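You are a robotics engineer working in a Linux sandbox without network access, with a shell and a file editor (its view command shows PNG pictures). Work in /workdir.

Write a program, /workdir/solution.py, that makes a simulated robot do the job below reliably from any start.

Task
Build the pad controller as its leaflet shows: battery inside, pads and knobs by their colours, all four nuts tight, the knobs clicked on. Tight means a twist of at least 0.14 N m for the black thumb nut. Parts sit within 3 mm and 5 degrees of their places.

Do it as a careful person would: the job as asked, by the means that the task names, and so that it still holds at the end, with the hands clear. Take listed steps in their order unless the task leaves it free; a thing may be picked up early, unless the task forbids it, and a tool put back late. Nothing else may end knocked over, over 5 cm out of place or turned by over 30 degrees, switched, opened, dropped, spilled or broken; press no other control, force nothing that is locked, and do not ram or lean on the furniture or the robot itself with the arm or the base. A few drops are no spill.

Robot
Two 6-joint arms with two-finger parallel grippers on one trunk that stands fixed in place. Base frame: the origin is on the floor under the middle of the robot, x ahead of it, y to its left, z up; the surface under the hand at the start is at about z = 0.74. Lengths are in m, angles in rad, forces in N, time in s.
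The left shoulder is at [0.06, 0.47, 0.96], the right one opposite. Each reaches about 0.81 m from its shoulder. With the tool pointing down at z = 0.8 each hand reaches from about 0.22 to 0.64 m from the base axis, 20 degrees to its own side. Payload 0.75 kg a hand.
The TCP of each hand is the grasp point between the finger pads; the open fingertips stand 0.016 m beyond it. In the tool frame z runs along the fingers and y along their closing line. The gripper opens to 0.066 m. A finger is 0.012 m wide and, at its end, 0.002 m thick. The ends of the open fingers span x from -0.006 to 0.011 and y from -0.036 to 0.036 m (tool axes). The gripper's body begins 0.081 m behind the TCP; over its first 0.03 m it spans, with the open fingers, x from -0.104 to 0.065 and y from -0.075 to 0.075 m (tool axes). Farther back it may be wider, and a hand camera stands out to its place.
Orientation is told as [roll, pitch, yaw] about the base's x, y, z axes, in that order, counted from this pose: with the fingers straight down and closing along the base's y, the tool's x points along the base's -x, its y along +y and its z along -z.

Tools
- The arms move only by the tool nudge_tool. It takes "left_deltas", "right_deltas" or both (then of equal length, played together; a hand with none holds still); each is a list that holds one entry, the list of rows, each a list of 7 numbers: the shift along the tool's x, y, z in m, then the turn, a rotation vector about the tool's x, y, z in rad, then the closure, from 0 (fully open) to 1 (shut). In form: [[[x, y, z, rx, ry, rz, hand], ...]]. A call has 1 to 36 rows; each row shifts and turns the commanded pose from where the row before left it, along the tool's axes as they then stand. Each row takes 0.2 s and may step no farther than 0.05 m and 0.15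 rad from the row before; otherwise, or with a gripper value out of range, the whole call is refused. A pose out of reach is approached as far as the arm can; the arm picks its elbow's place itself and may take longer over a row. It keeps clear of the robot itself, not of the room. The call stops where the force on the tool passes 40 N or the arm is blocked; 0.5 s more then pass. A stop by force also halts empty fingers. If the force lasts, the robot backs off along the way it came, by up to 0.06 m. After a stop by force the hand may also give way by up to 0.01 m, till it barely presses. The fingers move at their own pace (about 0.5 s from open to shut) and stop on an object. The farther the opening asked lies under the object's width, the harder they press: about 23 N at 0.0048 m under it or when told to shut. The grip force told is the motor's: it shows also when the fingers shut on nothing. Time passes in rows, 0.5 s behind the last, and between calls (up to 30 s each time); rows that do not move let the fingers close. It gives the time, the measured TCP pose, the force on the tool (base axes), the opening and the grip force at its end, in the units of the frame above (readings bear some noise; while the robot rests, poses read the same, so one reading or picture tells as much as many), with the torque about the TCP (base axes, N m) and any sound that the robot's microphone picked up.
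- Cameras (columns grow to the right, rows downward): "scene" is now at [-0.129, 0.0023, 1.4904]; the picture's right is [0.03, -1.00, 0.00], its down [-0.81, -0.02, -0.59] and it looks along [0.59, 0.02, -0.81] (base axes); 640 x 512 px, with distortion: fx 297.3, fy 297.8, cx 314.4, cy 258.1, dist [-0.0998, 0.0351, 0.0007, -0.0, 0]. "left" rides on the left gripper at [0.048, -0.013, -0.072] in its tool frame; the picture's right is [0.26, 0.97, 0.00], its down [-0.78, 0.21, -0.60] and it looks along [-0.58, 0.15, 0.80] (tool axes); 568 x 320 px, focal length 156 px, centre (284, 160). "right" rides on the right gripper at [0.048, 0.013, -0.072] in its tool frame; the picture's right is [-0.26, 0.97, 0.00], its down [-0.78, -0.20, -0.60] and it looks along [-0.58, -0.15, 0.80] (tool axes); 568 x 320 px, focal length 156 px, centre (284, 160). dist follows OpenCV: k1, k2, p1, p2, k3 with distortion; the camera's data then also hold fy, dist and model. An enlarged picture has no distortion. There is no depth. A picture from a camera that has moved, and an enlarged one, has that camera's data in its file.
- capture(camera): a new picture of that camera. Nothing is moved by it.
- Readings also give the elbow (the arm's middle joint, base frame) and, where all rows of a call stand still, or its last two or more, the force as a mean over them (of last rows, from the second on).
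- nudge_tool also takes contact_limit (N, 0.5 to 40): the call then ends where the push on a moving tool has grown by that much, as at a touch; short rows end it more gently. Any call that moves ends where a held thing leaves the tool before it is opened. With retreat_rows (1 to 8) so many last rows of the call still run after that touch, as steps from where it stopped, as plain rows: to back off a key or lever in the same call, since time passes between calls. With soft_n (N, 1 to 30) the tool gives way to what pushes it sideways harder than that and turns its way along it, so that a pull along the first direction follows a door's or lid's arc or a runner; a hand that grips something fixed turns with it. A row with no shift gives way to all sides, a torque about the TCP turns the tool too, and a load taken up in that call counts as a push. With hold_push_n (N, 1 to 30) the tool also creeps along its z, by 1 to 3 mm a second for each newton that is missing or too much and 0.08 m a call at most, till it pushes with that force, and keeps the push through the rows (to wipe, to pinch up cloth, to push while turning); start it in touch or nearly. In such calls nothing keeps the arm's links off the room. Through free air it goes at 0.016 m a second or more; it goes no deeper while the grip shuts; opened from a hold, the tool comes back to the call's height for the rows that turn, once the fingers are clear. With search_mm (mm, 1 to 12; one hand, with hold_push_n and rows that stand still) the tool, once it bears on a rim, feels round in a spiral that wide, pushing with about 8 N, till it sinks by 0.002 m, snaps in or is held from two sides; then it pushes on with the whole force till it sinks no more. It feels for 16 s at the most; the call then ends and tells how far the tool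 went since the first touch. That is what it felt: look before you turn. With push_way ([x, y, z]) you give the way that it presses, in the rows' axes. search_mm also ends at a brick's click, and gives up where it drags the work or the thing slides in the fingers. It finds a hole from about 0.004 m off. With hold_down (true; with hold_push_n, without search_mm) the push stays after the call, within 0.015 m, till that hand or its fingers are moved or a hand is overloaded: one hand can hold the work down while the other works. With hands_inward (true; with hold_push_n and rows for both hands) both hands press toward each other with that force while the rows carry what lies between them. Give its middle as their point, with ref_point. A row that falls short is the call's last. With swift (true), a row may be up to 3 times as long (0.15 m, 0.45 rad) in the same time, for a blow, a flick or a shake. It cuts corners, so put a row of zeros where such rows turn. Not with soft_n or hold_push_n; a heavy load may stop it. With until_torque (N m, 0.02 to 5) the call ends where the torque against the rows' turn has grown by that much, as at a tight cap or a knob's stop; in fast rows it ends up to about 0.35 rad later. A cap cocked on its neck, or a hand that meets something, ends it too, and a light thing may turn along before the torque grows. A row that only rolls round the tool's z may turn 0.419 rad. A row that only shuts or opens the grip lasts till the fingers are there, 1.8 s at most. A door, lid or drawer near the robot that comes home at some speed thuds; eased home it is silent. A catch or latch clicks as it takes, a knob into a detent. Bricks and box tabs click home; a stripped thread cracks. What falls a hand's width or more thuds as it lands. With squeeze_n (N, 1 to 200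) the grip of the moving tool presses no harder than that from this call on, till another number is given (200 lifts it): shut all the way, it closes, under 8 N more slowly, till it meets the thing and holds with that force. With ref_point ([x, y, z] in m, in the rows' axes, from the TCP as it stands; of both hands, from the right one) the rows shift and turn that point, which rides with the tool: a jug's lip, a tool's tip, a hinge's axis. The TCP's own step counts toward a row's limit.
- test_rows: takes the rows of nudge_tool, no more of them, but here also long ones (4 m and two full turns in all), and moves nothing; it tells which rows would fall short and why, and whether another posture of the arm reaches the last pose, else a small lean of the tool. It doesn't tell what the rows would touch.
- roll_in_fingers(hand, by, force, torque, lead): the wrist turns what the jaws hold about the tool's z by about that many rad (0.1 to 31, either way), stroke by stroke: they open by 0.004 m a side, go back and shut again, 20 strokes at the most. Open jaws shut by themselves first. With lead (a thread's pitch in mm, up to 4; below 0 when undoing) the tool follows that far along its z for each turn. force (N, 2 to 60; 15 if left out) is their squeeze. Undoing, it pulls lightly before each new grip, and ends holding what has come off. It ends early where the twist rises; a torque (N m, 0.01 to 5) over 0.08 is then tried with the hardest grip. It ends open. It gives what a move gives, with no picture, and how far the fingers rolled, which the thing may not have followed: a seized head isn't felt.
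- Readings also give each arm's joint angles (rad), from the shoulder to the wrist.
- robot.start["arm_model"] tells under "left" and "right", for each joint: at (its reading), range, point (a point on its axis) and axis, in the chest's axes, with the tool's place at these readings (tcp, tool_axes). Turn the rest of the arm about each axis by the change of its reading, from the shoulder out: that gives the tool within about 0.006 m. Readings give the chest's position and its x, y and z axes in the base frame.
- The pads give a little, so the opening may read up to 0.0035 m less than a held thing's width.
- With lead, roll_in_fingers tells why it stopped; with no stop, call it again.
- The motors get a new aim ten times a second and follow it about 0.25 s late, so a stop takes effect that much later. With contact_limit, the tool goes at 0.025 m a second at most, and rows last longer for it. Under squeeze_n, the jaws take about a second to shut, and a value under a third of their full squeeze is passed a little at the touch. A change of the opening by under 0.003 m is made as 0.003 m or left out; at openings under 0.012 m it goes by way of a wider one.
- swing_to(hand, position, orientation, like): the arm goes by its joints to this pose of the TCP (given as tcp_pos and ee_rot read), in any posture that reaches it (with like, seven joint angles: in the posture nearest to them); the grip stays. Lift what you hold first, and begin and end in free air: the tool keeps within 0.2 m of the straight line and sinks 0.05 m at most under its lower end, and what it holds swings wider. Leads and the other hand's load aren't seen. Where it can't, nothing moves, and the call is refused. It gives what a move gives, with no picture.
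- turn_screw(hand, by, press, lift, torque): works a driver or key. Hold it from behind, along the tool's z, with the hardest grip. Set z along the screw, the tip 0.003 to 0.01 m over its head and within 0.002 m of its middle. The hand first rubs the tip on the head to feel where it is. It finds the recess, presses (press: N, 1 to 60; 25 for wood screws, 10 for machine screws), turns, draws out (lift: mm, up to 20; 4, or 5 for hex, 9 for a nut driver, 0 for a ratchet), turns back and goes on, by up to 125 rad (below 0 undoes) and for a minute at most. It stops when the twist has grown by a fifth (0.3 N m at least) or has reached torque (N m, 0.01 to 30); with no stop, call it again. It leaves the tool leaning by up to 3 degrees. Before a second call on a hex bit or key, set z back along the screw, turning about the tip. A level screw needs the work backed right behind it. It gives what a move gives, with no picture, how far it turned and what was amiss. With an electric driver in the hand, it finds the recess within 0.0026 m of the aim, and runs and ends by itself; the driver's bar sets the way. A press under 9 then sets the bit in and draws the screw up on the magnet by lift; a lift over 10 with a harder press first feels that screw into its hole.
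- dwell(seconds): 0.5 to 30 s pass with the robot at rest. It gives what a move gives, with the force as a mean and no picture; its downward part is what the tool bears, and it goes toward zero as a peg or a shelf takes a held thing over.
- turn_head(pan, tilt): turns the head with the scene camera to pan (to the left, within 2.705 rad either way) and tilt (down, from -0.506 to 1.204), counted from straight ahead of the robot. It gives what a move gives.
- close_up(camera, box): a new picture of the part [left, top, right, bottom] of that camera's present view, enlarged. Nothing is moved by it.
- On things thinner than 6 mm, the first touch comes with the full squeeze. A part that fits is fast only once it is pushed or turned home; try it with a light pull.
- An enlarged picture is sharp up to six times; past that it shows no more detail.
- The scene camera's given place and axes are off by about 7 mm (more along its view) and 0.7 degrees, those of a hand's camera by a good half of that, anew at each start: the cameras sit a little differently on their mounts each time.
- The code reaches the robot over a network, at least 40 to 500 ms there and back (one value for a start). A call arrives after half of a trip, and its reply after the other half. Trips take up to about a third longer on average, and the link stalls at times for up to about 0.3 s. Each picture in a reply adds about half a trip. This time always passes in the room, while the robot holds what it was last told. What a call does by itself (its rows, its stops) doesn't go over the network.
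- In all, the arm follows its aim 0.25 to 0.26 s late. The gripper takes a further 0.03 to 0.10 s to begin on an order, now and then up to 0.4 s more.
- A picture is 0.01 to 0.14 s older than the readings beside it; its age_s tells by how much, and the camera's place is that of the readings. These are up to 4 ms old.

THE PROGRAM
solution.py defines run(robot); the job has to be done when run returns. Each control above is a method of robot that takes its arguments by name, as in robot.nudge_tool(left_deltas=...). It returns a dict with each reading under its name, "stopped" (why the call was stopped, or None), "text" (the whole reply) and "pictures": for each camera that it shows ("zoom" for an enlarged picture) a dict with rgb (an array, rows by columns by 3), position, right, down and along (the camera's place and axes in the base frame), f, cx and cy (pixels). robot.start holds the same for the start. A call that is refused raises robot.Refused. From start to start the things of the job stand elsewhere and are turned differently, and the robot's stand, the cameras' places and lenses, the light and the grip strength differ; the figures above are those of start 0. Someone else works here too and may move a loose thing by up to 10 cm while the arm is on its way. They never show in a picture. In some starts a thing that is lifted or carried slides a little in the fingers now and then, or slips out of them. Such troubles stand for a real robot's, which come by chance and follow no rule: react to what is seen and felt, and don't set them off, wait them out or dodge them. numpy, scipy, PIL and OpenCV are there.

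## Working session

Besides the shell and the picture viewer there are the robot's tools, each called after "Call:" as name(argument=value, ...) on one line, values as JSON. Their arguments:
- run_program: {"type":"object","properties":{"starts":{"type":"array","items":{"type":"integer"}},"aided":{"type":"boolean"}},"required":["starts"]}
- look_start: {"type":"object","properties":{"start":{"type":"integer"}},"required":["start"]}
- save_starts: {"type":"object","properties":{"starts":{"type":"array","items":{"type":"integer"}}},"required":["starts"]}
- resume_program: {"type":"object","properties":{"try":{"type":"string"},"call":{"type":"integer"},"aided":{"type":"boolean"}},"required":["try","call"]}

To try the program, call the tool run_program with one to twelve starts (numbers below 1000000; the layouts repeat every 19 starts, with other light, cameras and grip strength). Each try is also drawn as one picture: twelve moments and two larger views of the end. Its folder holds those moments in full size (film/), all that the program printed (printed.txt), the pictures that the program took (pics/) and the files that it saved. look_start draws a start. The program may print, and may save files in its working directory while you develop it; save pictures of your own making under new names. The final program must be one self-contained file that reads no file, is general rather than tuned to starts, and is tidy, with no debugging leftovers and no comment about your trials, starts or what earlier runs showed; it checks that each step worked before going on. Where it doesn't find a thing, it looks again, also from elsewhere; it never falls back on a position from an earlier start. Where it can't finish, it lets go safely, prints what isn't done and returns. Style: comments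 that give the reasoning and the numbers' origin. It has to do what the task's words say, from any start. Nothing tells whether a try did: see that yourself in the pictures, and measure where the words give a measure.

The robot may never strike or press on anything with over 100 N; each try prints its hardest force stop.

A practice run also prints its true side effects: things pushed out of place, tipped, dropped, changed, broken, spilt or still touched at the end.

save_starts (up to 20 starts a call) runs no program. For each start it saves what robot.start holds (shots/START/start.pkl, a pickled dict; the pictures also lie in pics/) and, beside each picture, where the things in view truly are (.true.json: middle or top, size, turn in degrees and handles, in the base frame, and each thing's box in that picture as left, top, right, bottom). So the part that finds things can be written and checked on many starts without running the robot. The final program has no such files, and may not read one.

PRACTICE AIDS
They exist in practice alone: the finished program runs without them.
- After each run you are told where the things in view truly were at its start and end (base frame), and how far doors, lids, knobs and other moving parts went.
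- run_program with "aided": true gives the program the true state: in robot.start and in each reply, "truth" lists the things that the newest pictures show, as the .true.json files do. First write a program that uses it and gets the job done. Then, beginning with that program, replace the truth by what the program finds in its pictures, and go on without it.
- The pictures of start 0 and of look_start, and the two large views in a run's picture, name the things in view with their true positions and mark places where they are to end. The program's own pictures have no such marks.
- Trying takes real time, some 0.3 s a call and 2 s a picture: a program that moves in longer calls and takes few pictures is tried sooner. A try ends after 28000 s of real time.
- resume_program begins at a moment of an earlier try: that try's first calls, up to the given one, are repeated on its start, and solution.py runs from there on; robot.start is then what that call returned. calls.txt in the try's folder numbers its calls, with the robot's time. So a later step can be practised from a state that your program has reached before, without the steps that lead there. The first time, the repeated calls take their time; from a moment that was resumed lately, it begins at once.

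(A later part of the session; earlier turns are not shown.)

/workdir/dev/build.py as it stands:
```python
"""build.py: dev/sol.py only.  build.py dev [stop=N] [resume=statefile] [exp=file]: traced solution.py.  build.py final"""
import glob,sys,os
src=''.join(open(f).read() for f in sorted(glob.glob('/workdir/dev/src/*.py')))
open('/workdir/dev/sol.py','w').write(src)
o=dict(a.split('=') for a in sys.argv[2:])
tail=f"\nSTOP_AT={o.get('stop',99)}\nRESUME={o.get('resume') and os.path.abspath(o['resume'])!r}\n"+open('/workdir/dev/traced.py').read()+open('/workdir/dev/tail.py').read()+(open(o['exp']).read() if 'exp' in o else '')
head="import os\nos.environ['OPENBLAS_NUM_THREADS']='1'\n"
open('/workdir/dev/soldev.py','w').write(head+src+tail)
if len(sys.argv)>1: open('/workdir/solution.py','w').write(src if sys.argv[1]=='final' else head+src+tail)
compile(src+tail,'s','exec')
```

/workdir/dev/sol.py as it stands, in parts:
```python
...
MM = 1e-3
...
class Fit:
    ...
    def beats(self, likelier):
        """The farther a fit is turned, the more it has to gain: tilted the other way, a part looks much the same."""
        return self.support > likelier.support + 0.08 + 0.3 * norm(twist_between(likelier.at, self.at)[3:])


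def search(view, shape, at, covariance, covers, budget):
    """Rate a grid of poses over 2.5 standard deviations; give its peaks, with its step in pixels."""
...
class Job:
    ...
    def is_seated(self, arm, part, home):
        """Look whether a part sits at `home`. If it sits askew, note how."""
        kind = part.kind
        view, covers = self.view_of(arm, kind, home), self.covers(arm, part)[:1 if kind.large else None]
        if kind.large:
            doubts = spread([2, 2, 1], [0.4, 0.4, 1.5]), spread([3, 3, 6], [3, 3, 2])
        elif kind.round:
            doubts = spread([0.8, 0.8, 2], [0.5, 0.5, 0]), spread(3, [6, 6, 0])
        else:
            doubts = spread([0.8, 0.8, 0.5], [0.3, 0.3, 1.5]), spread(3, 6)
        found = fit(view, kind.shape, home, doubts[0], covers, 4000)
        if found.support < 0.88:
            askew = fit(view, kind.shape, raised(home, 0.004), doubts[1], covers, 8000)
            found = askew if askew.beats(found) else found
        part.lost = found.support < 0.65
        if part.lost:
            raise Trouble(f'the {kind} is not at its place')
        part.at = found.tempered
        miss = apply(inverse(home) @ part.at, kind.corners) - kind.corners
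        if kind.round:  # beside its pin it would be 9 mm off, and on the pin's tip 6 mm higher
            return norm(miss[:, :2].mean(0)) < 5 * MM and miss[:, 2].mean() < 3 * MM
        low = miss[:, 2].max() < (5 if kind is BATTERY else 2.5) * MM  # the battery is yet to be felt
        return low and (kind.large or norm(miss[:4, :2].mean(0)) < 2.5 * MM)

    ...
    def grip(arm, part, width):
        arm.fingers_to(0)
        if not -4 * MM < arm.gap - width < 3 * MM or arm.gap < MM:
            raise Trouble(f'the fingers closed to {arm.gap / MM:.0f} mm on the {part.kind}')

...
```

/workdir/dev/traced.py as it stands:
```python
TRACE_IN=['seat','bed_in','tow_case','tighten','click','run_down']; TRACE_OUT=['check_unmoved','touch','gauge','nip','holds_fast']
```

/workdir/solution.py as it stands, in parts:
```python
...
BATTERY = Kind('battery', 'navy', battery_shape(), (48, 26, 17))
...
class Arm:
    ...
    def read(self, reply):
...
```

```bash
cd /workdir && python dev/pics.py 043_start145 list 250 300 | head -30; grep -vE "inspect|find_large|identify| roll |fingers_to|fit#|lower|settle" runs/043_start145/trace.txt | awk '$1>=400 && $1<=560' | cut -c1-180 | head -60
```

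```text
189@259 419,120,136 | 191@260 443,72,120 | 202@272 440,76,93 | 204@273 438,74,110 | 207@278 231,13,99 | 217@286 231,15,128 | 220@289 H | 221@290 H | 222@291 H | 223@291 H | 224@293 H | 225@293 H | 227@295 402,116,125
 408    442   TROUBLE mount the battery doesn't go in
 408    442 > let_go 
 409    443   > set_down left (482.8 139.5 0.7 y0.3 t0.1)
 411    447     sight_load left = None held tip-in-part [2.  0.2 5.4] up-in-tool [-9.1  1.3] gap 25.2 true-est [-12.2   2.3  -1.4] y3.0 t2  
 420    455     sight left battery(482.8 139.5 0.7 y0.3 t0.1) = None (484.2 137.4 1.4 y0.7 t0.2) true-est [-12.2   2.6  -1.9] y1.0 t0  
 420    455   > look_round 
 421    459     > survey 
 427    459     survey  = None case(371.2 -40.4 -1.0 y-80.2 t0.1); board(387.8 372.7 12.1 y86.7 t6.4); plate(585.6 -260.4 18.5 y-95.6 t0.1); blue pad(384.2 186.0 0.0 y16.3 t0.1); r
 427    459 STEP 0 slot battery [0.6 0. ]
 427    459 next_move battery(484.4 137.8 -0.1 y1.5 t0.2) (371.3 -41.0 6.1 y-80.2 t0.1) True = move left c0.8 lean-10 at[0.7 0.  6.9] gy0 ->(371.3 -41.0 6.1 y-80.2 t0.1) True   
 427    459 > pick battery(484.4 137.8 -0.1 y1.5 t0.2) move left c0.8 lean-10 at[0.7 0.  6.9] gy0 ->(371.3 -41.0 6.1 y-80.2 t0.1)
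 429    466   sight left battery(484.4 137.8 -0.1 y1.5 t0.2) = None (483.9 137.2 1.3 y0.7 t0.2) true-est [-11.9   2.7  -1.8] y1.0 t0  
 440    476   sight_load left = None held tip-in-part [ 1.  -0.1  7.5] up-in-tool [-10.3   0. ] gap 25.2 true-est [-12.2   2.7  -1.5] y1.0 t0  
 440    476 > mount left slot battery [0.6 0. ] (0.6 -0.0 -732.9 y0.0 t0.0)
 442    480   sight left case(371.2 -40.4 -1.0 y-80.2 t0.1) = None (370.8 -40.8 1.4 y-79.9 t0.4) true-est [-11.8   1.6  -2. ] y-80.0 t0  
 443    480   sight_load left = None held tip-in-part [0.9 0.2 7.6] up-in-tool [-10.3   0. ] gap 25.2 true-est [-11.2   1.3  -1.9] y-81.0 t0  
 443    480   > seat left slot battery [0.6 0. ] (371.4 -43.1 32.5 y-79.5 t10.7)
 463    498   sight left case(370.8 -40.8 1.4 y-79.9 t0.4) = None (370.8 -40.7 1.3 y-79.9 t0.3) true-est [-11.8   1.6  -1.9] y-80.0 t0  
 464    498   sight_load left = None held tip-in-part [0.9 0.3 7.5] up-in-tool [-10.1   0. ] gap 25.2 true-est [-11.6   0.9  -2.1] y-79.0 t1  
 464    498   > seat left slot battery [0.6 0. ] (371.5 -43.1 32.4 y-79.0 t10.4)
 480    511   sight left case(370.8 -40.7 1.3 y-79.9 t0.3) = None (371.3 -40.9 1.0 y-80.0 t0.5) true-est [-12.2   1.7  -1.6] y-80.0 t0  
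 481    511   is_seated left battery(369.8 -41.3 9.1 y-80.2 t0.4) (371.4 -41.4 8.1 y-80.0 t0.5) = False (370.5 -44.8 4.6 y-80.3 t5.4) true-est [-11.8   4.    2.9] y-79.0 t0  
 481    511 next_move battery(370.5 -44.8 4.6 y-80.3 t5.4) (371.4 -41.4 8.1 y-80.0 t0.5) True = move right c0.5 lean0 at[0. 0. 6.] gy0 ->(371.4 -41.4 8.1 y-80.0 t0.5) True   
 481    511 > pick battery(370.5 -44.8 4.6 y-80.3 t5.4) move right c0.5 lean0 at[0. 0. 6.] gy0 ->(371.4 -41.4 8.1 y-80.0 t0.5)
 484    523   sight right battery(370.5 -44.8 4.6 y-80.3 t5.4) = None (369.4 -44.8 2.9 y-79.6 t0.8) true-est [-10.5   4.8   4.6] y-79.0 t0  
 490    533   sight_load right = None held tip-in-part [-1.1  0.5  5.1] up-in-tool [ 0.5 -0.2] gap 28.3 true-est [-10.6   5.5   4.4] y-80.0 t1  
 490    533 > mount right slot battery [0.6 0. ] (0.6 -0.0 -732.9 y0.0 t0.0)
 492    534   TROUBLE sight the case is not where it was
 492    534 > let_go 
 493    536   > look_round 
 494    542     > survey 
 503    542     survey  = None case(371.3 -40.9 1.0 y-80.0 t0.5); board(387.8 372.7 12.1 y86.7 t6.4); plate(585.6 -260.4 18.5 y-95.6 t0.1); blue pad(384.2 186.0 0.0 y16.3 t0.1); re
 503    542     > hunt case
 530    592       !! nudge_tool None {'heard': 'thud'}
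 551    616     > survey 
 558    616     survey  = None case(372.2 -378.0 12.0 y24.9 t7.3); board(387.8 372.7 12.1 y86.7 t6.4); plate(586.2 -260.4 18.2 y-95.6 t0.1); blue pad(384.2 186.0 -0.0 y16.4 t0.1); 
 558    616   > set_down right (369.4 -44.8 2.9 y-79.6 t0.8)
 560    628     sight_load right = None held tip-in-part [2.7 0.3 3.3] up-in-tool [ 1.7 -0.6] gap 25.2 true-est [-11.6   1.    0.1] y-78.0 t1  
```

```bash
cd /workdir && sed -n 1,30p dev/pics.py; sed -n 1,25p dev/show.py; grep -n "BATTERY\|BAY" dev/src/*.py | cut -c1-210
```

```text
"""pics.py RUN list t0 t1 | pics.py RUN cols width call.. : list / montage of an untraced run's pictures"""
import sys,json,glob,cv2,numpy as np
d='/workdir/runs/'+sys.argv[1]
T={int(l.split()[0]):float(l.split()[1]) for l in open(d+'/calls.txt')}
if sys.argv[2]=='list':
    out=[]
    for f in sorted(glob.glob(d+'/pics/*zoom.json'),key=lambda f:int(f.split('/')[-1].split('_')[0])):
        n=int(f.split('/')[-1].split('_')[0])
        if float(sys.argv[3])<=T.get(n,1e9)<=float(sys.argv[4]):
            p=json.load(open(f))['position']
            out.append(f'{n}@{T[n]:.0f}'+(' H' if p[2]>1.4 else f' {p[0]*1e3:.0f},{p[1]*1e3:.0f},{p[2]*1e3-740:.0f}'))
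    print(' | '.join(out))
else:
    cols,w=int(sys.argv[2]),int(sys.argv[3]); ims=[]
    for n in sys.argv[4:]:
        im=cv2.imread(f'{d}/pics/{int(n):03d}_zoom.png'); s=min(w/im.shape[1],w*.75/im.shape[0])
        im=cv2.resize(im,None,fx=s,fy=s,interpolation=cv2.INTER_AREA); c=np.zeros((int(w*.75)+1,w+1,3),'u1'); c[:im.shape[0],:im.shape[1]]=im
        cv2.putText(c,n,(3,16),0,.55,(0,255,255),2); ims.append(c)
    while len(ims)%cols: ims.append(ims[0]*0)
    cv2.imwrite('/tmp/a.png',np.vstack([np.hstack(ims[i:i+cols]) for i in range(0,len(ims),cols)]))
"""show.py rundir cols width pic# ... : pictures with the fitted edges (green good, red poor) -> /tmp/a.png ; 'N-' = without overlay"""
import sys,pickle; sys.path.insert(0,'/workdir/dev')
from tools import *
def files(d): return sorted([f for f in glob.glob(d+'/pics/*.png') if not os.path.basename(f).startswith('000')],key=lambda f:int(os.path.basename(f).split('_')[0]))
def fits(d):
    out=[]
    with open(d+'/fits.pkl','rb') as f:
        while True:
            try: out.append(pickle.load(f))
            except Exception: return out
def shown(d,a):
    fs=files(d); k=int(a.rstrip('-')); n=sum(1 for x in load(d) if x[3]['pictures'])
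    im=cv2.imread(fs[k-1+len(fs)-n]); im=cv2.resize(np.uint8((im/255)**.7*255),None,fx=2,fy=2,interpolation=cv2.INTER_CUBIC)
    F={ (f[1],round(float(len(f[3]))/150)):f for f in fits(d) if f[0]==k}.values()
    if not a.endswith('-'):
        for f in F:
            for p in f[3]: cv2.circle(im,tuple(int(x) for x in np.round(((p+.5)*2-.5)*16)),20,(255,0,255) if f[2]>.6 else (0,0,255),-1,cv2.LINE_AA,4)
    cv2.putText(im,f'{d.split("start")[-1]} #{k} '+' '.join(f'{f[2]:.2f}' for f in F),(8,36),0,1.2,(255,255,0),2); return im
if __name__=='__main__':
    d=sys.argv[1]; ims=[]
    for a in sys.argv[4:]:
        if '/' in a: d=a
        else: ims.append(shown(d,a))
    sheet(ims,int(sys.argv[2]),w=int(sys.argv[3]))
dev/src/30_parts.py:14:FEET, FLOOR_TOP, BAY_TOP, POST_TOP, WALL_TOP, STUD_TOP = 3.4, 7.1, 16.1, 28.0, 36.9, 51.2
dev/src/30_parts.py:42:            shape.prism(outline, FLOOR_TOP, BAY_TOP, 'grey', show='top', beyond='black', crease=1)
dev/src/30_parts.py:129:            turn = rot_y(angle * DEG) @ rot_z(90 * DEG * (proper is BATTERY))
dev/src/30_parts.py:144:BATTERY = Kind('battery', 'navy', battery_shape(), (48, 26, 17))
dev/src/30_parts.py:148:TOPPLED = [Toppled(NUT, 45), Toppled(BATTERY, 90),
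dev/src/50_finding.py:180:        guesses = [upright(x, y, TABLE, yaw * DEG) @ pose(at=(-5.5 * MM * (kind is BATTERY), 0, 0)) for yaw in yaws]
dev/src/70_bench.py:28:    return ([Slot(BATTERY, (0.6, 0), FLOOR_TOP, BAY_TOP, FLOOR_TOP, 3),
dev/src/80_job.py:224:        low = miss[:, 2].max() < (5 if kind is BATTERY else 2.5) * MM  # the battery is yet to be felt
dev/src/80_job.py:458:        move = self.planner.next_move(Part(BATTERY, case.at @ slot.at), case.at @ slot.at, True)[0]
dev/src/80_job.py:617:        if slot.kind is BATTERY:
```

```bash
cd /workdir && grep -E "seat|settle|lower|sight_load" runs/043_start145/trace.txt | grep -v "fit#" | awk '$1>=296 && $1<=482' | cut -c1-170 | head -60
```

```text
 297    352     lower left (370.9 -44.9 30.8 y-78.4 t10.2) = 8.90 F[-1.1  1.8  6.6] tool(372.7 -46.2 39.7 y-78.1 t10.8) [3 calls] 
 300    353   sight_load left = None held tip-in-part [1.8 0.5 5.8] up-in-tool [-9.5  0.6] gap 25.2 true-est [-10.8   1.4  -1.4] y-78.0 t1  
 300    353   > seat left slot battery [0.6 0. ] (372.9 -42.1 30.6 y-78.3 t9.8)
 307    360     settle (372.9 -42.1 42.6 y-78.3 t9.8) 0.80 arr(4, 3) = 0.31  [7 calls] 
 310    362     lower left (372.9 -42.1 30.6 y-78.3 t9.8) = 9.27 F[ 2.9 -3.2 10. ] tool(374.7 -44.5 39.9 y-78.2 t10.4) [3 calls] 
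 314    365     lower left (372.9 -42.1 30.6 y-78.3 t9.8) = 9.10 F[ 1.3 -1.8  9.9] tool(374.1 -43.5 39.8 y-78.1 t10.3) [3 calls] 
 318    369     lower left (372.9 -42.1 30.6 y-78.3 t9.8) = 9.11 F[-3.   5.9  5.8] tool(373.2 -43.6 39.8 y-78.5 t10.3) [3 calls] 
 321    370   sight_load left = None held tip-in-part [1.8 0.5 5.8] up-in-tool [-9.7  0.7] gap 25.2 true-est [-11.6   1.1  -1.7] y-78.0 t1  
 321    370   > seat left slot battery [0.6 0. ] (369.5 -44.0 30.6 y-78.3 t10.1)
 328    377     settle (369.5 -44.0 42.6 y-78.3 t10.1) 0.80 arr(4, 3) = 1.19  [7 calls] 
 331    379     lower left (369.5 -44.0 30.6 y-78.3 t10.1) = 9.42 F[ 1.  -1.7 10. ] tool(369.4 -45.6 40.0 y-78.3 t10.6) [3 calls] 
 335    382     lower left (369.5 -44.0 30.6 y-78.3 t10.1) = 9.09 F[ 0.2 -0.7  9.3] tool(369.9 -45.6 39.7 y-78.6 t10.6) [3 calls] 
 339    386     lower left (369.5 -44.0 30.6 y-78.3 t10.1) = 9.28 F[ 1.6 -2.2 11.5] tool(370.3 -45.3 39.9 y-78.1 t10.6) [3 calls] 
 342    387   sight_load left = None held tip-in-part [1.9 0.5 5.7] up-in-tool [-10.1   0.8] gap 25.2 true-est [-11.3   1.2  -2. ] y-78.0 t1  
 342    387   > seat left slot battery [0.6 0. ] (372.6 -45.8 30.5 y-78.2 t10.4)
 345    390     settle (372.6 -45.8 42.5 y-78.2 t10.4) 0.80 arr(4, 3) = 0.31  [3 calls] 
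 348    393     lower left (372.6 -45.8 30.5 y-78.2 t10.4) = 9.31 F[-1.2  2.5  5.8] tool(373.2 -46.7 39.8 y-78.0 t11.0) [3 calls] 
 352    396     lower left (372.6 -45.8 30.5 y-78.2 t10.4) = 9.37 F[ 1.5 -2.3  8.2] tool(373.6 -47.1 39.9 y-78.2 t10.8) [3 calls] 
 356    399     lower left (372.6 -45.8 30.5 y-78.2 t10.4) = 9.24 F[ 0.7 -0.9  6.3] tool(373.5 -46.7 39.8 y-77.8 t10.9) [3 calls] 
 359    401   sight_load left = None held tip-in-part [1.9 0.5 5.7] up-in-tool [-10.1   0.9] gap 25.2 true-est [-11.1   1.   -2. ] y-78.0 t0  
 359    401   > seat left slot battery [0.6 0. ] (374.1 -43.8 30.7 y-78.3 t10.5)
 363    405     settle (374.1 -43.8 42.7 y-78.3 t10.5) 0.80 arr(4, 3) = 0.22  [4 calls] 
 366    407     lower left (374.1 -43.8 30.7 y-78.3 t10.5) = 9.14 F[-1.1  1.2  5. ] tool(374.1 -45.5 39.9 y-78.2 t10.9) [3 calls] 
 370    410     lower left (374.1 -43.8 30.7 y-78.3 t10.5) = 9.23 F[0.2 0.  6.3] tool(374.5 -46.1 40.0 y-78.2 t10.9) [3 calls] 
 374    414     lower left (374.1 -43.8 30.7 y-78.3 t10.5) = 9.04 F[-2.8  5.8  6.3] tool(374.7 -44.7 39.8 y-78.1 t10.7) [3 calls] 
 377    415   sight_load left = None held tip-in-part [1.9 0.5 5.6] up-in-tool [-10.   1.] gap 25.2 true-est [-11.4   1.5  -1.3] y-78.0 t1  
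 377    415   > seat left slot battery [0.6 0. ] (370.7 -42.2 30.5 y-78.3 t10.3)
 380    418     settle (370.7 -42.2 42.5 y-78.3 t10.3) 0.80 arr(4, 3) = 0.77  [3 calls] 
 383    421     lower left (370.7 -42.2 30.5 y-78.3 t10.3) = 8.97 F[-0.4  2.5  6.5] tool(371.8 -43.5 39.4 y-78.1 t10.9) [3 calls] 
 385    423     lower left (370.7 -42.2 30.5 y-78.3 t10.3) = 13.01 F[ 0.  -1.4  1.1] tool(371.9 -44.1 43.5 y-78.2 t10.8)  
 390    427     lower left (370.7 -42.2 30.5 y-78.3 t10.3) = 9.30 F[ 1.1 -0.5  5.9] tool(371.4 -42.9 39.8 y-78.2 t10.8) [4 calls] 
 393    428   sight_load left = None held tip-in-part [1.9 0.5 5.6] up-in-tool [-9.9  1.1] gap 25.2 true-est [-10.9   0.9  -1.7] y-78.0 t1  
 393    428   > seat left slot battery [0.6 0. ] (370.4 -46.1 30.2 y-78.3 t10.2)
 398    433     settle (370.4 -46.1 42.2 y-78.3 t10.2) 0.80 arr(4, 3) = 0.46  [5 calls] 
 400    435     lower left (370.4 -46.1 30.2 y-78.3 t10.2) = 9.68 F[0.3 1.  5.7] tool(371.6 -46.7 39.9 y-78.2 t10.4) [2 calls] 
 404    438     lower left (370.4 -46.1 30.2 y-78.3 t10.2) = 9.44 F[-0.2  1.9  7.2] tool(372.3 -47.6 39.6 y-78.3 t10.8) [3 calls] 
 408    442     lower left (370.4 -46.1 30.2 y-78.3 t10.2) = 9.03 F[ 1.2 -2.8 11. ] tool(372.2 -47.4 39.2 y-78.3 t10.8) [3 calls] 
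 411    447     sight_load left = None held tip-in-part [2.  0.2 5.4] up-in-tool [-9.1  1.3] gap 25.2 true-est [-12.2   2.3  -1.4] y3.0 t2  
 412    448     settle (486.2 139.3 26.6 y1.1 t9.3) 2.00 = 0.70   
 415    450     lower left (486.2 139.3 22.6 y1.1 t9.3) = 0.81 F[-2.6  3.2  3.8] tool(487.5 137.5 23.4 y1.0 t9.4) [3 calls] 
 434    471   settle (485.7 137.3 40.6 y0.7 t10.1) 1.80 = 0.32  [5 calls] 
 436    473   settle (485.7 137.3 28.6 y0.7 t10.1) 1.20 = 0.58  [2 calls] 
 440    476   sight_load left = None held tip-in-part [ 1.  -0.1  7.5] up-in-tool [-10.3   0. ] gap 25.2 true-est [-12.2   2.7  -1.5] y1.0 t0  
 443    480   sight_load left = None held tip-in-part [0.9 0.2 7.6] up-in-tool [-10.3   0. ] gap 25.2 true-est [-11.2   1.3  -1.9] y-81.0 t0  
 443    480   > seat left slot battery [0.6 0. ] (371.4 -43.1 32.5 y-79.5 t10.7)
 450    487     settle (371.4 -43.1 44.5 y-79.5 t10.7) 0.80 arr(4, 3) = 1.18  [7 calls] 
 453    489     lower left (371.4 -43.1 32.5 y-79.5 t10.7) = 9.17 F[ 0.7 -0.4  8.8] tool(372.5 -45.9 41.7 y-79.4 t11.5) [3 calls] 
 457    492     lower left (371.4 -43.1 32.5 y-79.5 t10.7) = 8.86 F[-2.8  5.8  6.3] tool(372.1 -45.0 41.4 y-79.5 t11.6) [3 calls] 
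 461    496     lower left (371.4 -43.1 32.5 y-79.5 t10.7) = 9.22 F[-2.9  3.3  7.9] tool(372.2 -44.3 41.7 y-79.5 t11.4) [3 calls] 
 464    498   sight_load left = None held tip-in-part [0.9 0.3 7.5] up-in-tool [-10.1   0. ] gap 25.2 true-est [-11.6   0.9  -2.1] y-79.0 t1  
 464    498   > seat left slot battery [0.6 0. ] (371.5 -43.1 32.4 y-79.0 t10.4)
 469    502     settle (371.5 -43.1 44.4 y-79.0 t10.4) 0.80 arr(4, 3) = 0.42  [5 calls] 
 475    507     lower left (371.5 -43.1 32.4 y-79.0 t10.4) = 0.73 F[-0.2  3.   9.2] tool(370.5 -43.1 33.1 y-79.3 t10.5) [6 calls] 
 481    511   is_seated left battery(369.8 -41.3 9.1 y-80.2 t0.4) (371.4 -41.4 8.1 y-80.0 t0.5) = False (370.5 -44.8 4.6 y-80.3 t5.4) true-est [-11.8   4.    2.9] y-79.0 
```

```bash
cd /workdir && awk '$1>=476 && $1<=492' runs/043_start145/trace.txt | grep "fit#" | cut -c1-150; echo; grep -vE "inspect|find_large|identify| roll |fingers_to|fit#|settle" runs/043_start141/trace.txt | awk '$1>=180 && $1<=262' | cut -c1-175 | grep -v "!!" | head -50
```

```text
 480    511     fit#98 sight s0.83 L619 d[ 0.3  0.4  1.   0.2 -0.5 -0.2]
 481    511     fit#99 is_seated s0.79 L153 d[-0.2 -0.8  0.9 -0.2 -0.2  0.4]
 481    511     fit#99 is_seated s0.94 L96 d[ 4.6 -1.  -9.5 -2.9 -6.3 -0.6]
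 484    523     fit#100 sight s0.87 L91 d[-0.6 -0.9 -1.4  2.3  5.4  0.6]
 490    533     fit#101 sight_load s0.69 L183 d[ 0.3 -0.7  0.5 -0.4 -0.8 -1.1]
 490    533     fit#101 sight_load s0.66 L183 d[-1.4 -0.3  2.  -2.  -3.8 -2.1]
 490    533     fit#101 sight_load s0.65 L174 d[ 1.7  0.4 -1.3  3.8 -8.3  0.3]
 492    534     fit#102 sight s0.51 L342 d[ 2.7  6.1  0.6 -0.3  0.1 -0.1]

 181    294     lower right (501.7 -296.9 19.5 y59.9 t0.1) = -0.92 F[-2.9 -1.9  6.6] tool(502.5 -296.5 18.6 y59.7 t0.2) [3 calls] 
 186    299     sight right purple knob(500.0 -300.0 0.0 y60.0 t0.0) = None (501.2 -299.6 -0.3 y60.0 t0.0)   
 186    299 > pick case(614.9 -58.8 -0.3 y-75.1 t0.1) move right c6.1 lean-28 at[ 98.6 -22.1  20.3] gy90 ->(450.0 -15.0 0.0 y-30.0 t0.0)
 188    304   sight right case(614.9 -58.8 -0.3 y-75.1 t0.1) = None (614.7 -59.4 -1.2 y-75.1 t0.2) true-est [ 0.2 -8.6  0.6] y-75.0 t0  
 195    310   sight_load right = None held tip-in-part [ 98.5 -22.6  20.2] up-in-tool [-28.1   1.9] gap 2.9 true-est [-0.4 -9.5  2. ] y-75.0 t3  
 197    312   sight_load right = None held tip-in-part [ 97.9 -22.8  20.5] up-in-tool [-27.8   8.4] gap 4.0 true-est [-0.7 -9.5  2.3] y-78.0 t9  
 199    315   sight_load right = None held tip-in-part [ 97.9 -22.8  20.5] up-in-tool [-27.8   8.5] gap 4.0 true-est [-1.5 -9.3  0.6] y-78.0 t9  
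 201    317   sight_load right = None held tip-in-part [ 97.9 -22.8  20.4] up-in-tool [-27.8   8.6] gap 4.3 true-est [-0.8 -9.3  2.7] y-78.0 t9  
 202    319   TROUBLE pick the right arm stopped in row 3 (right hand): the arm was blocked
 202    319 > let_go 
 203    320   > set_down right (614.7 -59.4 -1.2 y-75.1 t0.2)
 204    322     TROUBLE set_down the right arm stopped in row 6 (right hand): the arm was blocked
 204    322 > let_go 
 205    323   > set_down right (614.7 -59.4 -1.2 y-75.1 t0.2)
 206    326     TROUBLE set_down the right arm stopped in row 7 (right hand): the arm was blocked
 206    326 > let_go 
 207    327   > set_down right (614.7 -59.4 -1.2 y-75.1 t0.2)
 209    330     sight_load right = None held tip-in-part [ 97.8 -22.8  20.5] up-in-tool [-27.8   8.9] gap 4.3 true-est [ 0.1 -9.2  1.5] y-75.0 t3  
 212    334     lower right (614.9 -163.4 35.1 y15.9 t29.2) = -0.83 F[-7.7 -4.2 -1.5] tool(615.5 -163.3 34.3 y15.9 t29.3) [2 calls] 
 217    339     sight right case(614.7 -59.4 -1.2 y-75.1 t0.2) = None (615.5 -59.7 -1.5 y-75.2 t0.3) true-est [-0.6 -9.3  0.9] y-75.0 t0  
 217    339   > look_round 
 218    344     > survey 
 224    344     survey  = None case(616.0 -59.1 -0.4 y-75.0 t0.1); board(515.5 281.5 12.6 y175.9 t9.3); plate(624.8 -301.6 17.9 y-78.8 t0.1); red pad(485.0 141.2 0.0 y12.3 t0.
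 224    344 STEP 0 slot battery [0.6 0. ]
 224    344 working_place  = (395.0 0.0 0.0 y90.0 t0.0)   [1.3 cpu]
 224    344 by_way_of case(616.0 -59.1 -0.4 y-75.0 t0.1) (395.0 0.0 0.0 y90.0 t0.0) False = move right c6.2 lean-28 at[ 98.6 -22.1  20.3] gy90 ->(450.0 -15.0 0.0 y-30.0 t0.0) 
 224    344 next_move case(616.0 -59.1 -0.4 y-75.0 t0.1) (395.0 0.0 0.0 y90.0 t0.0) False = move right c6.2 lean-28 at[ 98.6 -22.1  20.3] gy90 ->(450.0 -15.0 0.0 y-30.0 t0.0) 
 224    344 > pick case(616.0 -59.1 -0.4 y-75.0 t0.1) move right c6.2 lean-28 at[ 98.6 -22.1  20.3] gy90 ->(450.0 -15.0 0.0 y-30.0 t0.0)
 226    362   sight right case(616.0 -59.1 -0.4 y-75.0 t0.1) = None (615.9 -59.9 -0.5 y-75.1 t0.2) true-est [-1.  -9.  -0.1] y-75.0 t0  
 235    371   sight_load right = None held tip-in-part [ 98.3 -22.4  20.2] up-in-tool [-27.6   4.3] gap 3.2 true-est [-0.9 -8.7  1.5] y-75.0 t5  
 237    373   sight_load right = None held tip-in-part [ 97.9 -22.4  20.2] up-in-tool [-27.6   8.8] gap 4.3 true-est [-0.4 -9.2  2. ] y-78.0 t9  
 239    375   sight_load right = None held tip-in-part [ 97.8 -22.3  20.2] up-in-tool [-27.6   8.8] gap 4.3 true-est [ -0.5 -10.    1.6] y-78.0 t9  
 239    375 > set_down right (450.0 -15.0 0.0 y-30.0 t0.0)
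 241    381   sight_load right = None held tip-in-part [ 97.8 -22.2  20.2] up-in-tool [-27.7   8.9] gap 4.3 true-est [-0.1 -9.   0.9] y-30.0 t2  
 246    387   lower right (524.0 -87.9 36.0 y61.0 t29.4) = -1.46 F[-0.7 -1.1 -0.7] tool(523.9 -87.2 34.6 y60.9 t29.4) [3 calls] 
 251    392   sight right case(450.0 -15.0 0.0 y-30.0 t0.0) = None (448.8 -15.0 -1.2 y-29.9 t0.3) true-est [ 0.1 -8.1  0.6] y-30.0 t0  
 251    392 next_move case(448.8 -15.0 -1.2 y-29.9 t0.3) (395.0 0.0 0.0 y90.0 t0.0) False = move right c1.8 lean20 at[-48.6 -70.6  19.7] gy180 ->(395.0 0.0 0.0 y90.0 t0.0) Tru
 251    392 > pick case(448.8 -15.0 -1.2 y-29.9 t0.3) move right c1.8 lean20 at[-48.6 -70.6  19.7] gy180 ->(395.0 0.0 0.0 y90.0 t0.0)
 253    400   sight right case(448.8 -15.0 -1.2 y-29.9 t0.3) = None (449.5 -14.7 -0.8 y-30.0 t0.1) true-est [-0.5 -8.4  0.2] y-30.0 t0  
```

```bash
cd /workdir && sed -n 10,112p dev/src/30_parts.py
```

```text
SHAFTS = [(x, 45) for x in (-58, -29, 0, 29, 58)]
# The leaflet's view from above, in the order of the two lists before.
PAD_COLOURS = ['red', 'yellow', 'green', 'blue', 'blue', 'red', 'yellow', 'green']
KNOB_COLOURS = ['orange', 'black', 'purple', 'black', 'orange']
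FEET, FLOOR_TOP, BAY_TOP, POST_TOP, WALL_TOP, STUD_TOP = 3.4, 7.1, 16.1, 28.0, 36.9, 51.2
BOARD_THICKNESS, PLATE_THICKNESS = 1.6, 2.0
BOARD_TOP, PLATE_TOP = POST_TOP + BOARD_THICKNESS, WALL_TOP + PLATE_THICKNESS
PAD_TOP, SHAFT_TOP = BOARD_TOP + 15, BOARD_TOP + 19.6
STAND_TOP = TABLE + 18 * MM  # the plate is laid out on a stand


def pin_shape(length, colour, spacing):
    """A stud or a pot's shaft, with the origin at its bevelled top."""
    shape = Shape(spacing).prism(circle(5.6), -length, -1.5, colour, show='side top', crease=0)
    return shape.prism(circle(5.6), -1.5, 0, colour, circle(3.6), show='top', crease=0)


def case_shape():
    shape = Shape(2.5)
    shape.prism(rectangle(200, 144), FEET, WALL_TOP, 'black', rounding=0.5, crease=0.8, solid=False)
    shape.brink(rectangle(194.4, 138.4), WALL_TOP, UP, 'black', hole=True, beyond='black', crease=1)
    for side in (-1, 1):
        shape.prism(rectangle(200, 2.8, 0, side * 70.6), FEET, WALL_TOP)
        shape.prism(rectangle(2.8, 144, side * 98.6, 0), FEET, WALL_TOP)
    shape.prism(rectangle(196, 140), FEET, FLOOR_TOP)
    stripe = rectangle(120, 5.9, 0, 19.85)
    shape.printed(np.insert(stripe, 1, -72.1, 1), np.array([0, -1.0, 0]), 'orange', 'black')
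    shape.spacing = 1.2
    shape.printed(level(rectangle(11.8, 24.2, -17.1), FLOOR_TOP), UP, 'gold', 'black')
    for side in (-1, 1):
        for outline in (rectangle(3, 34.4, side * 26.75), rectangle(13.25, 3, side * 18.6, 15.7),
                        rectangle(13.25, 3, side * 18.6, -15.7)):
            shape.prism(outline, FLOOR_TOP, BAY_TOP, 'grey', show='top', beyond='black', crease=1)
    for x, y in STUDS:
        shape.prism(circle(13.8, x, y), FEET, POST_TOP, 'black', show='top', beyond='black')
        shape.add(pin_shape(STUD_TOP - WALL_TOP, 'white', 1.2), pose(at=np.array([x, y, STUD_TOP]) * MM))
    return shape


def board_shape():
    top = BOARD_THICKNESS
    shape = Shape(2.5).prism(rectangle(190, 134), 0, top, 'resist', crease=0.2)
    for x, y in STUDS:
        shape.hole(circle(7, x, y), 0, top, 'resist')
    for x, y in SWITCHES:
        body = rectangle(17.4, 17.4, x, y)
        shape.printed(level(rectangle(29.8, 29.8, x, y), top), UP, 'white', 'resist')
        shape.prism(body, top, top + 2.5, 'white', beyond='gold', crease=0)
        shape.prism(body, top + 2.5, top + 5.8, 'white', rectangle(13.2, 13.2, x, y), show='top',
                    beyond='gold', crease=0.3)
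    for x, y in SHAFTS:
        shape.prism(rectangle(12.3, 12.3, x, y), top, top + 6, 'steel', show='top', beyond='resist')
        shape.add(pin_shape(13.6, 'steel', 2.5), pose(at=np.array([x, y, SHAFT_TOP - POST_TOP]) * MM))
    return shape


def plate_shape():
    top = PLATE_THICKNESS
    shape = Shape(2.5).prism(rectangle(200, 144), 0, top, 'white', solid=False)
    for outline in ([circle(7.1, *at) for at in STUDS] + [circle(8.05, *at) for at in SHAFTS]
                    + [rectangle(29, 29, *at) for at in SWITCHES]):
        shape.hole(outline, 0, top, 'white')
    for depth, y in ((55.5, 44.25), (15, -20), (15.5, -64.25)):
        shape.prism(rectangle(200, depth, 0, y), 0, top)
    for width, x in ((31.5, -84.25), (7, -36), (7, 0), (7, 36), (31.5, 84.25)):
        shape.prism(rectangle(width, 73, x, -20), 0, top)
    return shape


def battery_shape():
    shape = Shape(1.2).prism(rectangle(44.7, 26.1, 1.65), 0, 17, 'navy', rounding=1.5, crease=0.1)
    shape.edges[shape.edges[:, 0] < -12 * MM, 12:15] = tone(COLOURS['gold'])
    shape.edge(np.array([-12, -11.5, 16]), np.array([-12, 11.5, 16]), UP, np.array([1, 0, 0]), 'gold', PRINTED, 'navy')
    return shape


def pad_shape(colour):
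    shape = Shape(1).prism(rectangle(25.8, 25.8), 0, 15, colour, rounding=1.5, crease=0.2)
    return shape.printed(level(rectangle(19, 19)[::-1], 0), -UP, 'black', 'grey')


def nut_shape():
    shape = Shape(1).prism(circle(20.7), 4, 15, 'black', rounding=0.5, crease=0.8)
    shape.prism(circle(12.6), 0, 4, 'black', show='side foot')
    for z, face, turn in ((15, UP, 1), (0, -UP, -1)):
        shape.printed(level(circle(6.6)[::turn], z), face, 'black', 'grey')
    return shape


def knob_shape(colour):
    crease = 0.8 if colour == 'black' else 0.2
    shape = Shape(1).prism(circle(15), 0, 9.5, colour, rounding=0.6, crease=0.1)
    for bore in (6.1, 6.4):  # twice, for it alone tells which way up a knob is
        shape.printed(level(circle(bore)[::-1], 0), -UP, 'black', 'grey')
    return shape.prism(circle(14.7), 8.5, 17, colour, rounding=1, show='top side', crease=crease)


class Kind:
    """`turns` is how many turns about its own z leave a part as it was (12 stands for round)."""

    def __init__(self, name, colour, shape, size, turns=1):
        self.name, self.colour, self.shape, self.turns = name, colour, shape, turns
        self.size = np.array(size) * MM
```

```bash
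cd /workdir && sed -n 8,36p dev/src/70_bench.py; grep -n "def grips_of" -A48 dev/src/75_planning.py | cut -c1-140; grep -m3 "fingers_to" runs/043_start145/trace.txt | cut -c1-150
```

```text
    """A part's place in the case, with heights (mm) of its underside.

    It sits at `z`, first meets something at `entry` and is taken down by hand to `let_go`, or to
    no more than `enough` over that.
    """

    def __init__(self, kind, spot, z, entry, let_go, enough):
        self.kind, self.enough = kind, enough * MM
        self.entry, self.let_go = (entry - z) * MM, (let_go - z) * MM
        self.at = pose(at=np.array([*spot, z]) * MM)
        self.filled = None  # the pose in the case of the part that was seen to sit here
        self.done = False  # a nut has also to be tight, and a knob to have clicked


def leaflet():
    """The steps in their order.

    The battery goes a little toward its plain end, so that its terminals clear the bay's wall. Pads
    slide down their domes alone. The plate drops the last bit: the pads leave the fingers no room.
    """
    return ([Slot(BATTERY, (0.6, 0), FLOOR_TOP, BAY_TOP, FLOOR_TOP, 3),
             Slot(BOARD, (0, 0), POST_TOP, STUD_TOP, POST_TOP, 3)]
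            + [Slot(PADS[colour], spot, BOARD_TOP, BOARD_TOP + 6, BOARD_TOP, 3)
               for colour, spot in zip(PAD_COLOURS, SWITCHES)]
            + [Slot(PLATE, (0, 0), WALL_TOP, STUD_TOP, STUD_TOP - 6, 2.5)]
            + [Slot(NUT, spot, PLATE_TOP, STUD_TOP, STUD_TOP - 6, 2) for spot in STUDS]
            + [Slot(KNOBS[colour], spot, PLATE_TOP + 0.5, SHAFT_TOP, SHAFT_TOP - 7.5, 3.5)
               for colour, spot in zip(KNOB_COLOURS, SHAFTS)])

27:def grips_of(kind):
28-    """Places as (spot, yaw, width, cost); the cost grows with the lever that the weight gets."""
29-    if kind is CASE:
30-        places = [((x, side * 70.6, 22), 0, 2.8, abs(x) / 60) for side in (-1, 1) for x in range(-50, 51, 25)]
31-        places += [((side * 98.6, y, 22), 90, 2.8, 0.8 + abs(y) / 60) for side in (-1, 1) for y in range(-24, 25, 12)]
32-        places += [((x, y, 29), yaw, width, cost + 0.7) for (x, y, _), yaw, width, cost in places]
33-    elif kind is BOARD:
34-        places = [((x, 45, 6.6), 0, 12.3, abs(x) / 30) for x in (-29, 0, 29)] + [((0, 45, 6.6), 90, 12.3, 1.5)]
35-    elif kind is PLATE:
36-        places = [((x, -20, 1.3), 0, 15, 0.2) for x in (-18, 18)]
37-        places += [((x, 2, 1.3), 90, 7, abs(x) / 50) for x in (-36, 0, 36)]
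38-    else:
39-        height = dict(battery=10, pad=9, nut=9, knob=7.5)[kind.name] if kind.proper is kind else kind.middle[2] / MM
40-        # Beside a wall, only the fingers' edges get as far as a part's middle.
41-        places = [((x, 0, height), 0, kind.size[1] / MM, abs(x)) for x in (0, -3.5, 3.5)]
42-    return [Grip(spot, yaw + more, lean, width, cost)
43-            for spot, yaw, width, cost in places for more in ((0, 180) if kind.turns == 1 else (0,)) for lean in LEANS]
44-
45-
46-def outline_points(outline, spacing):
47-    return np.vstack([np.linspace(a, b, 1 + int(norm(b - a) / spacing), endpoint=False)
48-                      for a, b in zip(outline, np.roll(outline, -1, 0))])
49-
50-
51-def hand_points(gap, spacing=4 * MM):
52-    """Points all round the fingers, and round the gripper's body as the task gives it."""
53-    rings = [level(rectangle(0.169, 0.15, -0.0195), -0.078), level(rectangle(0.04, 0.07, 0.048), -0.066)]
54-    for corners in hand_shape(gap).solids:
55-        rings += [corners[4:] + share * (corners[:4] - corners[4:]) for share in (0, 0.05, 0.1, 0.16, 0.25, 0.4, 0.6)]
56-    return np.vstack([outline_points(ring, spacing) for ring in rings])
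57-
58-
59-def depths_in(heights, tools, points):
60-    """How far under the tops of the things on the bench the points are, for each tool pose."""
61-    spots = points @ np.swapaxes(tools[..., :3, :3], -1, -2) + tools[..., None, :3, 3]
62-    return heights[cells(spots)] - spots[..., 2]
63-
64-
65-def footprints(poses, kind):
66-    grid = np.array([[x, y, 0] for x in np.linspace(-0.5, 0.5, 3 + 10 * kind.large)
67-                     for y in np.linspace(-0.5, 0.5, 3 + 6 * kind.large)]) * kind.size
68-    return grid @ np.swapaxes(poses[:, :3, :3], 1, 2) + poses[:, None, :3, 3]
69-
70-
71-def in_the_way(poses, part):
72-    """Whether a small part lies where a large one at these poses would be, or the fingers round it."""
73-    local = (part.middle - poses[..., None, :3, 3]) @ poses[..., :3, :3]
74-    beyond = norm(np.maximum(np.abs(local[..., 0, :2]) - CASE.size[:2] / 2, 0))
75-    return beyond < norm(part.kind.size[:2]) / 2 + 0.014
  14     15   fingers_to 55.00 = None gap 54.9 tool(358.8 471.4 257.5 y-0.0 t0.6)  
  16     16   fingers_to 30.00 = None gap 30.0 tool(358.8 471.4 257.4 y-0.0 t0.6)  
  19     18   fingers_to 55.00 = None gap 54.9 tool(358.8 471.4 257.1 y-45.5 t0.6)  
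```

```bash
cd /workdir && cat > /tmp/gaps.py <<'E'
import glob,re,collections,numpy as np
G=collections.defaultdict(list)
for f in glob.glob('runs/04[0-3]_start*/trace.txt')+glob.glob('runs/03[3-9]_start*/trace.txt'):
    kind=None
    for l in open(f):
        m=re.search(r'> pick ([a-z ]+)\(',l)
        if m: kind=m.group(1).split()[-1]+(' T' if 'toppled' in l or 'lying' in l else '')
        m=re.search(r'fingers_to 0(\.00)? = None gap ([\d.]+)',l)
        if m and kind: G[kind].append(float(m.group(2))); kind=None
for k,v in G.items():
    v=np.array(v); print(k,len(v),np.percentile(v,[0,1,5,50,95,99,100]).round(1), np.sort(v)[-6:])
E
python /tmp/gaps.py
cat > /tmp/seated.py <<'E'
import glob,re
for f in sorted(glob.glob('runs/04[0-3]_start*/trace.txt')+glob.glob('runs/03[3-9]_start*/trace.txt')):
    for l in open(f):
        if 'is_seated' in l and '= False' in l: print(f[5:-10],' '.join(l.split())[:190])
E
python /tmp/seated.py | cut -c1-200 | tail -30
```

```text
knob 242 [13.4 13.4 13.5 13.8 14.1 14.1 14.1] [14.1 14.1 14.1 14.1 14.1 14.1]
battery 90 [25.2 25.2 25.2 25.2 25.4 26.1 28.3] [25.4 25.4 25.4 25.5 25.8 28.3]
nut 214 [19.2 19.2 19.4 19.7 20.  20.  20. ] [20. 20. 20. 20. 20. 20.]
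case 59 [2.6 2.6 2.6 2.8 3.  5.  5.1] [2.9 2.9 2.9 4.4 5.  5.1]
board 42 [11.2 11.2 11.3 12.2 12.4 12.5 12.5] [12.3 12.4 12.4 12.4 12.4 12.5]
pad 434 [23.6 23.6 23.9 24.1 24.5 24.6 24.6] [24.6 24.6 24.6 24.6 24.6 24.6]
plate 52 [ 0.   0.   0.   6.1 14.  14.2 14.3] [14.  14.  14.  14.  14.2 14.3]
033_start100 253 337 is_seated left battery(357.4 -32.8 12.9 y90.1 t0.5) (356.8 -29.1 8.0 y90.2 t0.1) = False (356.7 -33.1 11.2 y90.1 t7.5) true-est [-7.1 -6.9 -1.6] y90.0 t6
037_start122 749 919 is_seated right plate(358.8 108.4 48.5 y98.2 t0.4) (360.0 107.9 37.7 y98.1 t0.1) = False (360.4 109.1 42.0 y98.5 t3.2) true-est [-0.3 -3.1 -1. ] y99.0 t3
041_start125 646 760 is_seated right plate(335.7 -49.4 46.2 y90.2 t0.0) (336.5 -49.5 35.4 y90.3 t0.3) = False (335.3 -47.4 42.1 y89.9 t3.0) true-est [13.7 6.4 0.9] y91.0 t3
041_start134 385 524 is_seated left yellow pad(343.8 -23.4 31.0 y89.2 t0.4) (343.5 -23.8 31.2 y89.4 t0.2) = False (344.7 -24.2 32.7 y88.9 t3.8) true-est [ 0.7 7.5 -3.2] y-90.0 t0
042_start142 313 359 is_seated left battery(394.2 -35.6 11.0 y89.7 t0.7) (393.6 -32.8 6.5 y89.7 t0.3) = False (392.3 -38.4 6.2 y90.0 t8.8) true-est [-0.3 9.1 3.4] y91.0 t6
042_start142 786 816 is_seated left yellow pad(434.8 -15.6 30.2 y89.9 t0.3) (434.7 -16.0 30.0 y89.7 t0.3) = False (435.0 -17.9 35.3 y90.0 t4.3) true-est [-1.2 10.3 -5.8] y-90.0 t0
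042_start142 883 930 is_seated right plate(395.3 -32.7 45.7 y89.9 t0.2) (395.3 -33.1 36.3 y89.8 t0.1) = False (395.2 -35.3 42.0 y90.1 t3.3) true-est [-2.2 8.3 1. ] y91.0 t3
043_start125 583 673 is_seated left yellow pad(378.0 -27.8 30.8 y89.7 t0.2) (378.5 -28.2 31.6 y89.7 t0.1) = False (379.2 -30.0 35.5 y89.8 t1.8) true-est [13.8 5.8 -6. ] y-180.0 t0
043_start142 524 606 is_seated left yellow pad(434.5 -14.6 30.4 y89.5 t0.4) (434.4 -14.7 30.4 y90.1 t0.2) = False (434.4 -16.7 36.3 y90.7 t5.0) true-est [-0.6 10.1 -6.8] y-89.0 t0
043_start142 622 723 is_seated right plate(392.9 -33.4 49.5 y89.8 t0.2) (393.7 -32.6 36.9 y89.9 t0.1) = False (393.2 -32.9 41.4 y89.5 t2.5) true-est [-1.2 6.9 -0.4] y90.0 t3
043_start145 481 511 is_seated left battery(369.8 -41.3 9.1 y-80.2 t0.4) (371.4 -41.4 8.1 y-80.0 t0.5) = False (370.5 -44.8 4.6 y-80.3 t5.4) true-est [-11.8 4. 2.9] y-79.0 t0
043_start148 528 689 is_seated left yellow pad(416.2 6.7 31.3 y100.9 t0.1) (416.0 6.4 31.4 y100.8 t0.0) = False (417.6 5.0 37.6 y100.9 t1.3) true-est [-6.5 -3.1 -8.1] y11.0 t0
043_start148 555 714 is_seated left yellow pad(416.1 7.4 32.2 y100.9 t0.1) (416.5 7.1 31.6 y100.6 t0.1) = False (417.7 5.7 38.2 y100.9 t1.2) true-est [-5.8 -3.7 -8.7] y11.0 t0
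```

```bash
cd /workdir && cp -r dev/src dev/src_bak13 2>/dev/null; cat > /tmp/e.py <<'E'
import sys; sys.path.insert(0,'dev'); from ed import *
sub('80_job',
("""            found = askew if askew.beats(found) else found
""","""            sunk = askew.at[2, 3] < home[2, 3] - 3 * MM and not kind.round  # through the floor: a chance match
            found = askew if askew.beats(found) and not sunk else found
"""),
("""        if not -4 * MM < arm.gap - width < 3 * MM or arm.gap < MM:
""","""        slack = (3 if part.kind.large else 1.5) * MM  # more, and they have caught a wall with it
        if not -4 * MM < arm.gap - width < slack or arm.gap < MM:
"""))
E
python /tmp/e.py && python dev/build.py final && grep -h -B1 -A0 "fingers_to 0" runs/042_start*/trace.txt | grep -o "fingers_to 0.* gap [0-9.]*" | awk '{print $NF}' | sort -n | awk '$1>15 && $1<23' | tail -3; grep -n "class Toppled" -A22 dev/src/30_parts.py; grep -n "self.grip(" dev/src/*.py
```

```text
20.0
20.0
20.0
124:class Toppled(Kind):
125-    """A small part that has fallen over by some degrees about its y, as a kind of its own."""
126-
127-    def __init__(self, proper, degrees):
128-        def lying(angle):
129-            turn = rot_y(angle * DEG) @ rot_z(90 * DEG * (proper is BATTERY))
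130-            points = np.vstack(proper.shape.solids) @ turn.T
131-            return pose(turn, -points.min(0) - np.ptp(points, axis=0) * [0.5, 0.5, 0]), np.ptp(points, axis=0)
132-
133-        rest, size = lying(degrees)
134-        super().__init__(proper.name, proper.colour, Shape(proper.shape.spacing).add(proper.shape, rest), size / MM,
135-                         proper.turns if degrees == 180 else 1)
136-        self.proper = proper
137-        # Leaning first one way and then the other, a hand tips it so far that it falls on its next face.
138-        self.tipped = lying(max(degrees - 72, 0))[0] @ inverse(rest)
139-
140-
141-CASE = Kind('case', 'black', case_shape(), (200, 144, STUD_TOP))
142-BOARD = Kind('board', 'green', board_shape(), (190, 134, 21))
143-PLATE = Kind('plate', 'white', plate_shape(), (200, 144, PLATE_THICKNESS))
144-BATTERY = Kind('battery', 'navy', battery_shape(), (48, 26, 17))
145-NUT = Kind('nut', 'black', nut_shape(), (21, 21, 15), 12)
146-PADS = {colour: Kind('pad', colour, pad_shape(colour), (26, 26, 15), 4) for colour in set(PAD_COLOURS)}
dev/src/80_job.py:251:        self.grip(arm, part, grip.width)
dev/src/80_job.py:407:            self.grip(arm, nut, NUT.size[0])
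dev/src/80_job.py:426:        self.grip(arm, nut, NUT.size[0])
dev/src/80_job.py:495:        self.grip(arm, knob, knob.kind.size[0])
```

```bash
cd /workdir && cat > /tmp/e.py <<'E'
import sys; sys.path.insert(0,'dev'); from ed import *
sub('80_job',
("""        slack = (3 if part.kind.large else 1.5) * MM  # more, and they have caught a wall with it
""","""        slack = (1.5 if part.kind is BATTERY else 3) * MM  # it mustn't be taken together with its bay's wall
"""))
E
python /tmp/e.py && python dev/build.py final && python -c "import ast;ast.parse(open('solution.py').read())" && grep -n "slack\|sunk" solution.py && grep -c "trace" solution.py
```

```text
1891:            sunk = askew.at[2, 3] < home[2, 3] - 3 * MM and not kind.round  # through the floor: a chance match
1892:            found = askew if askew.beats(found) and not sunk else found
1908:        slack = (1.5 if part.kind is BATTERY else 3) * MM  # it mustn't be taken together with its bay's wall
1909:        if not -4 * MM < arm.gap - width < slack or arm.gap < MM:
1
```

```bash
cd /workdir && grep -n "trace" solution.py; grep -n "open(\|pickle\|truth\|import " solution.py; python -c "print([(s,s%19) for s in range(200,224)])"
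```

```text
58:    sine, cosine = norm(axis), (np.trace(r) - 1) / 2
10:import collections
11:import contextlib
12:import functools
13:import itertools
15:import cv2
16:import numpy as np
[(200, 10), (201, 11), (202, 12), (203, 13), (204, 14), (205, 15), (206, 16), (207, 17), (208, 18), (209, 0), (210, 1), (211, 2), (212, 3), (213, 4), (214, 5), (215, 6), (216, 7), (217, 8), (218, 9), (219, 10), (220, 11), (221, 12), (222, 13), (223, 14)]
```

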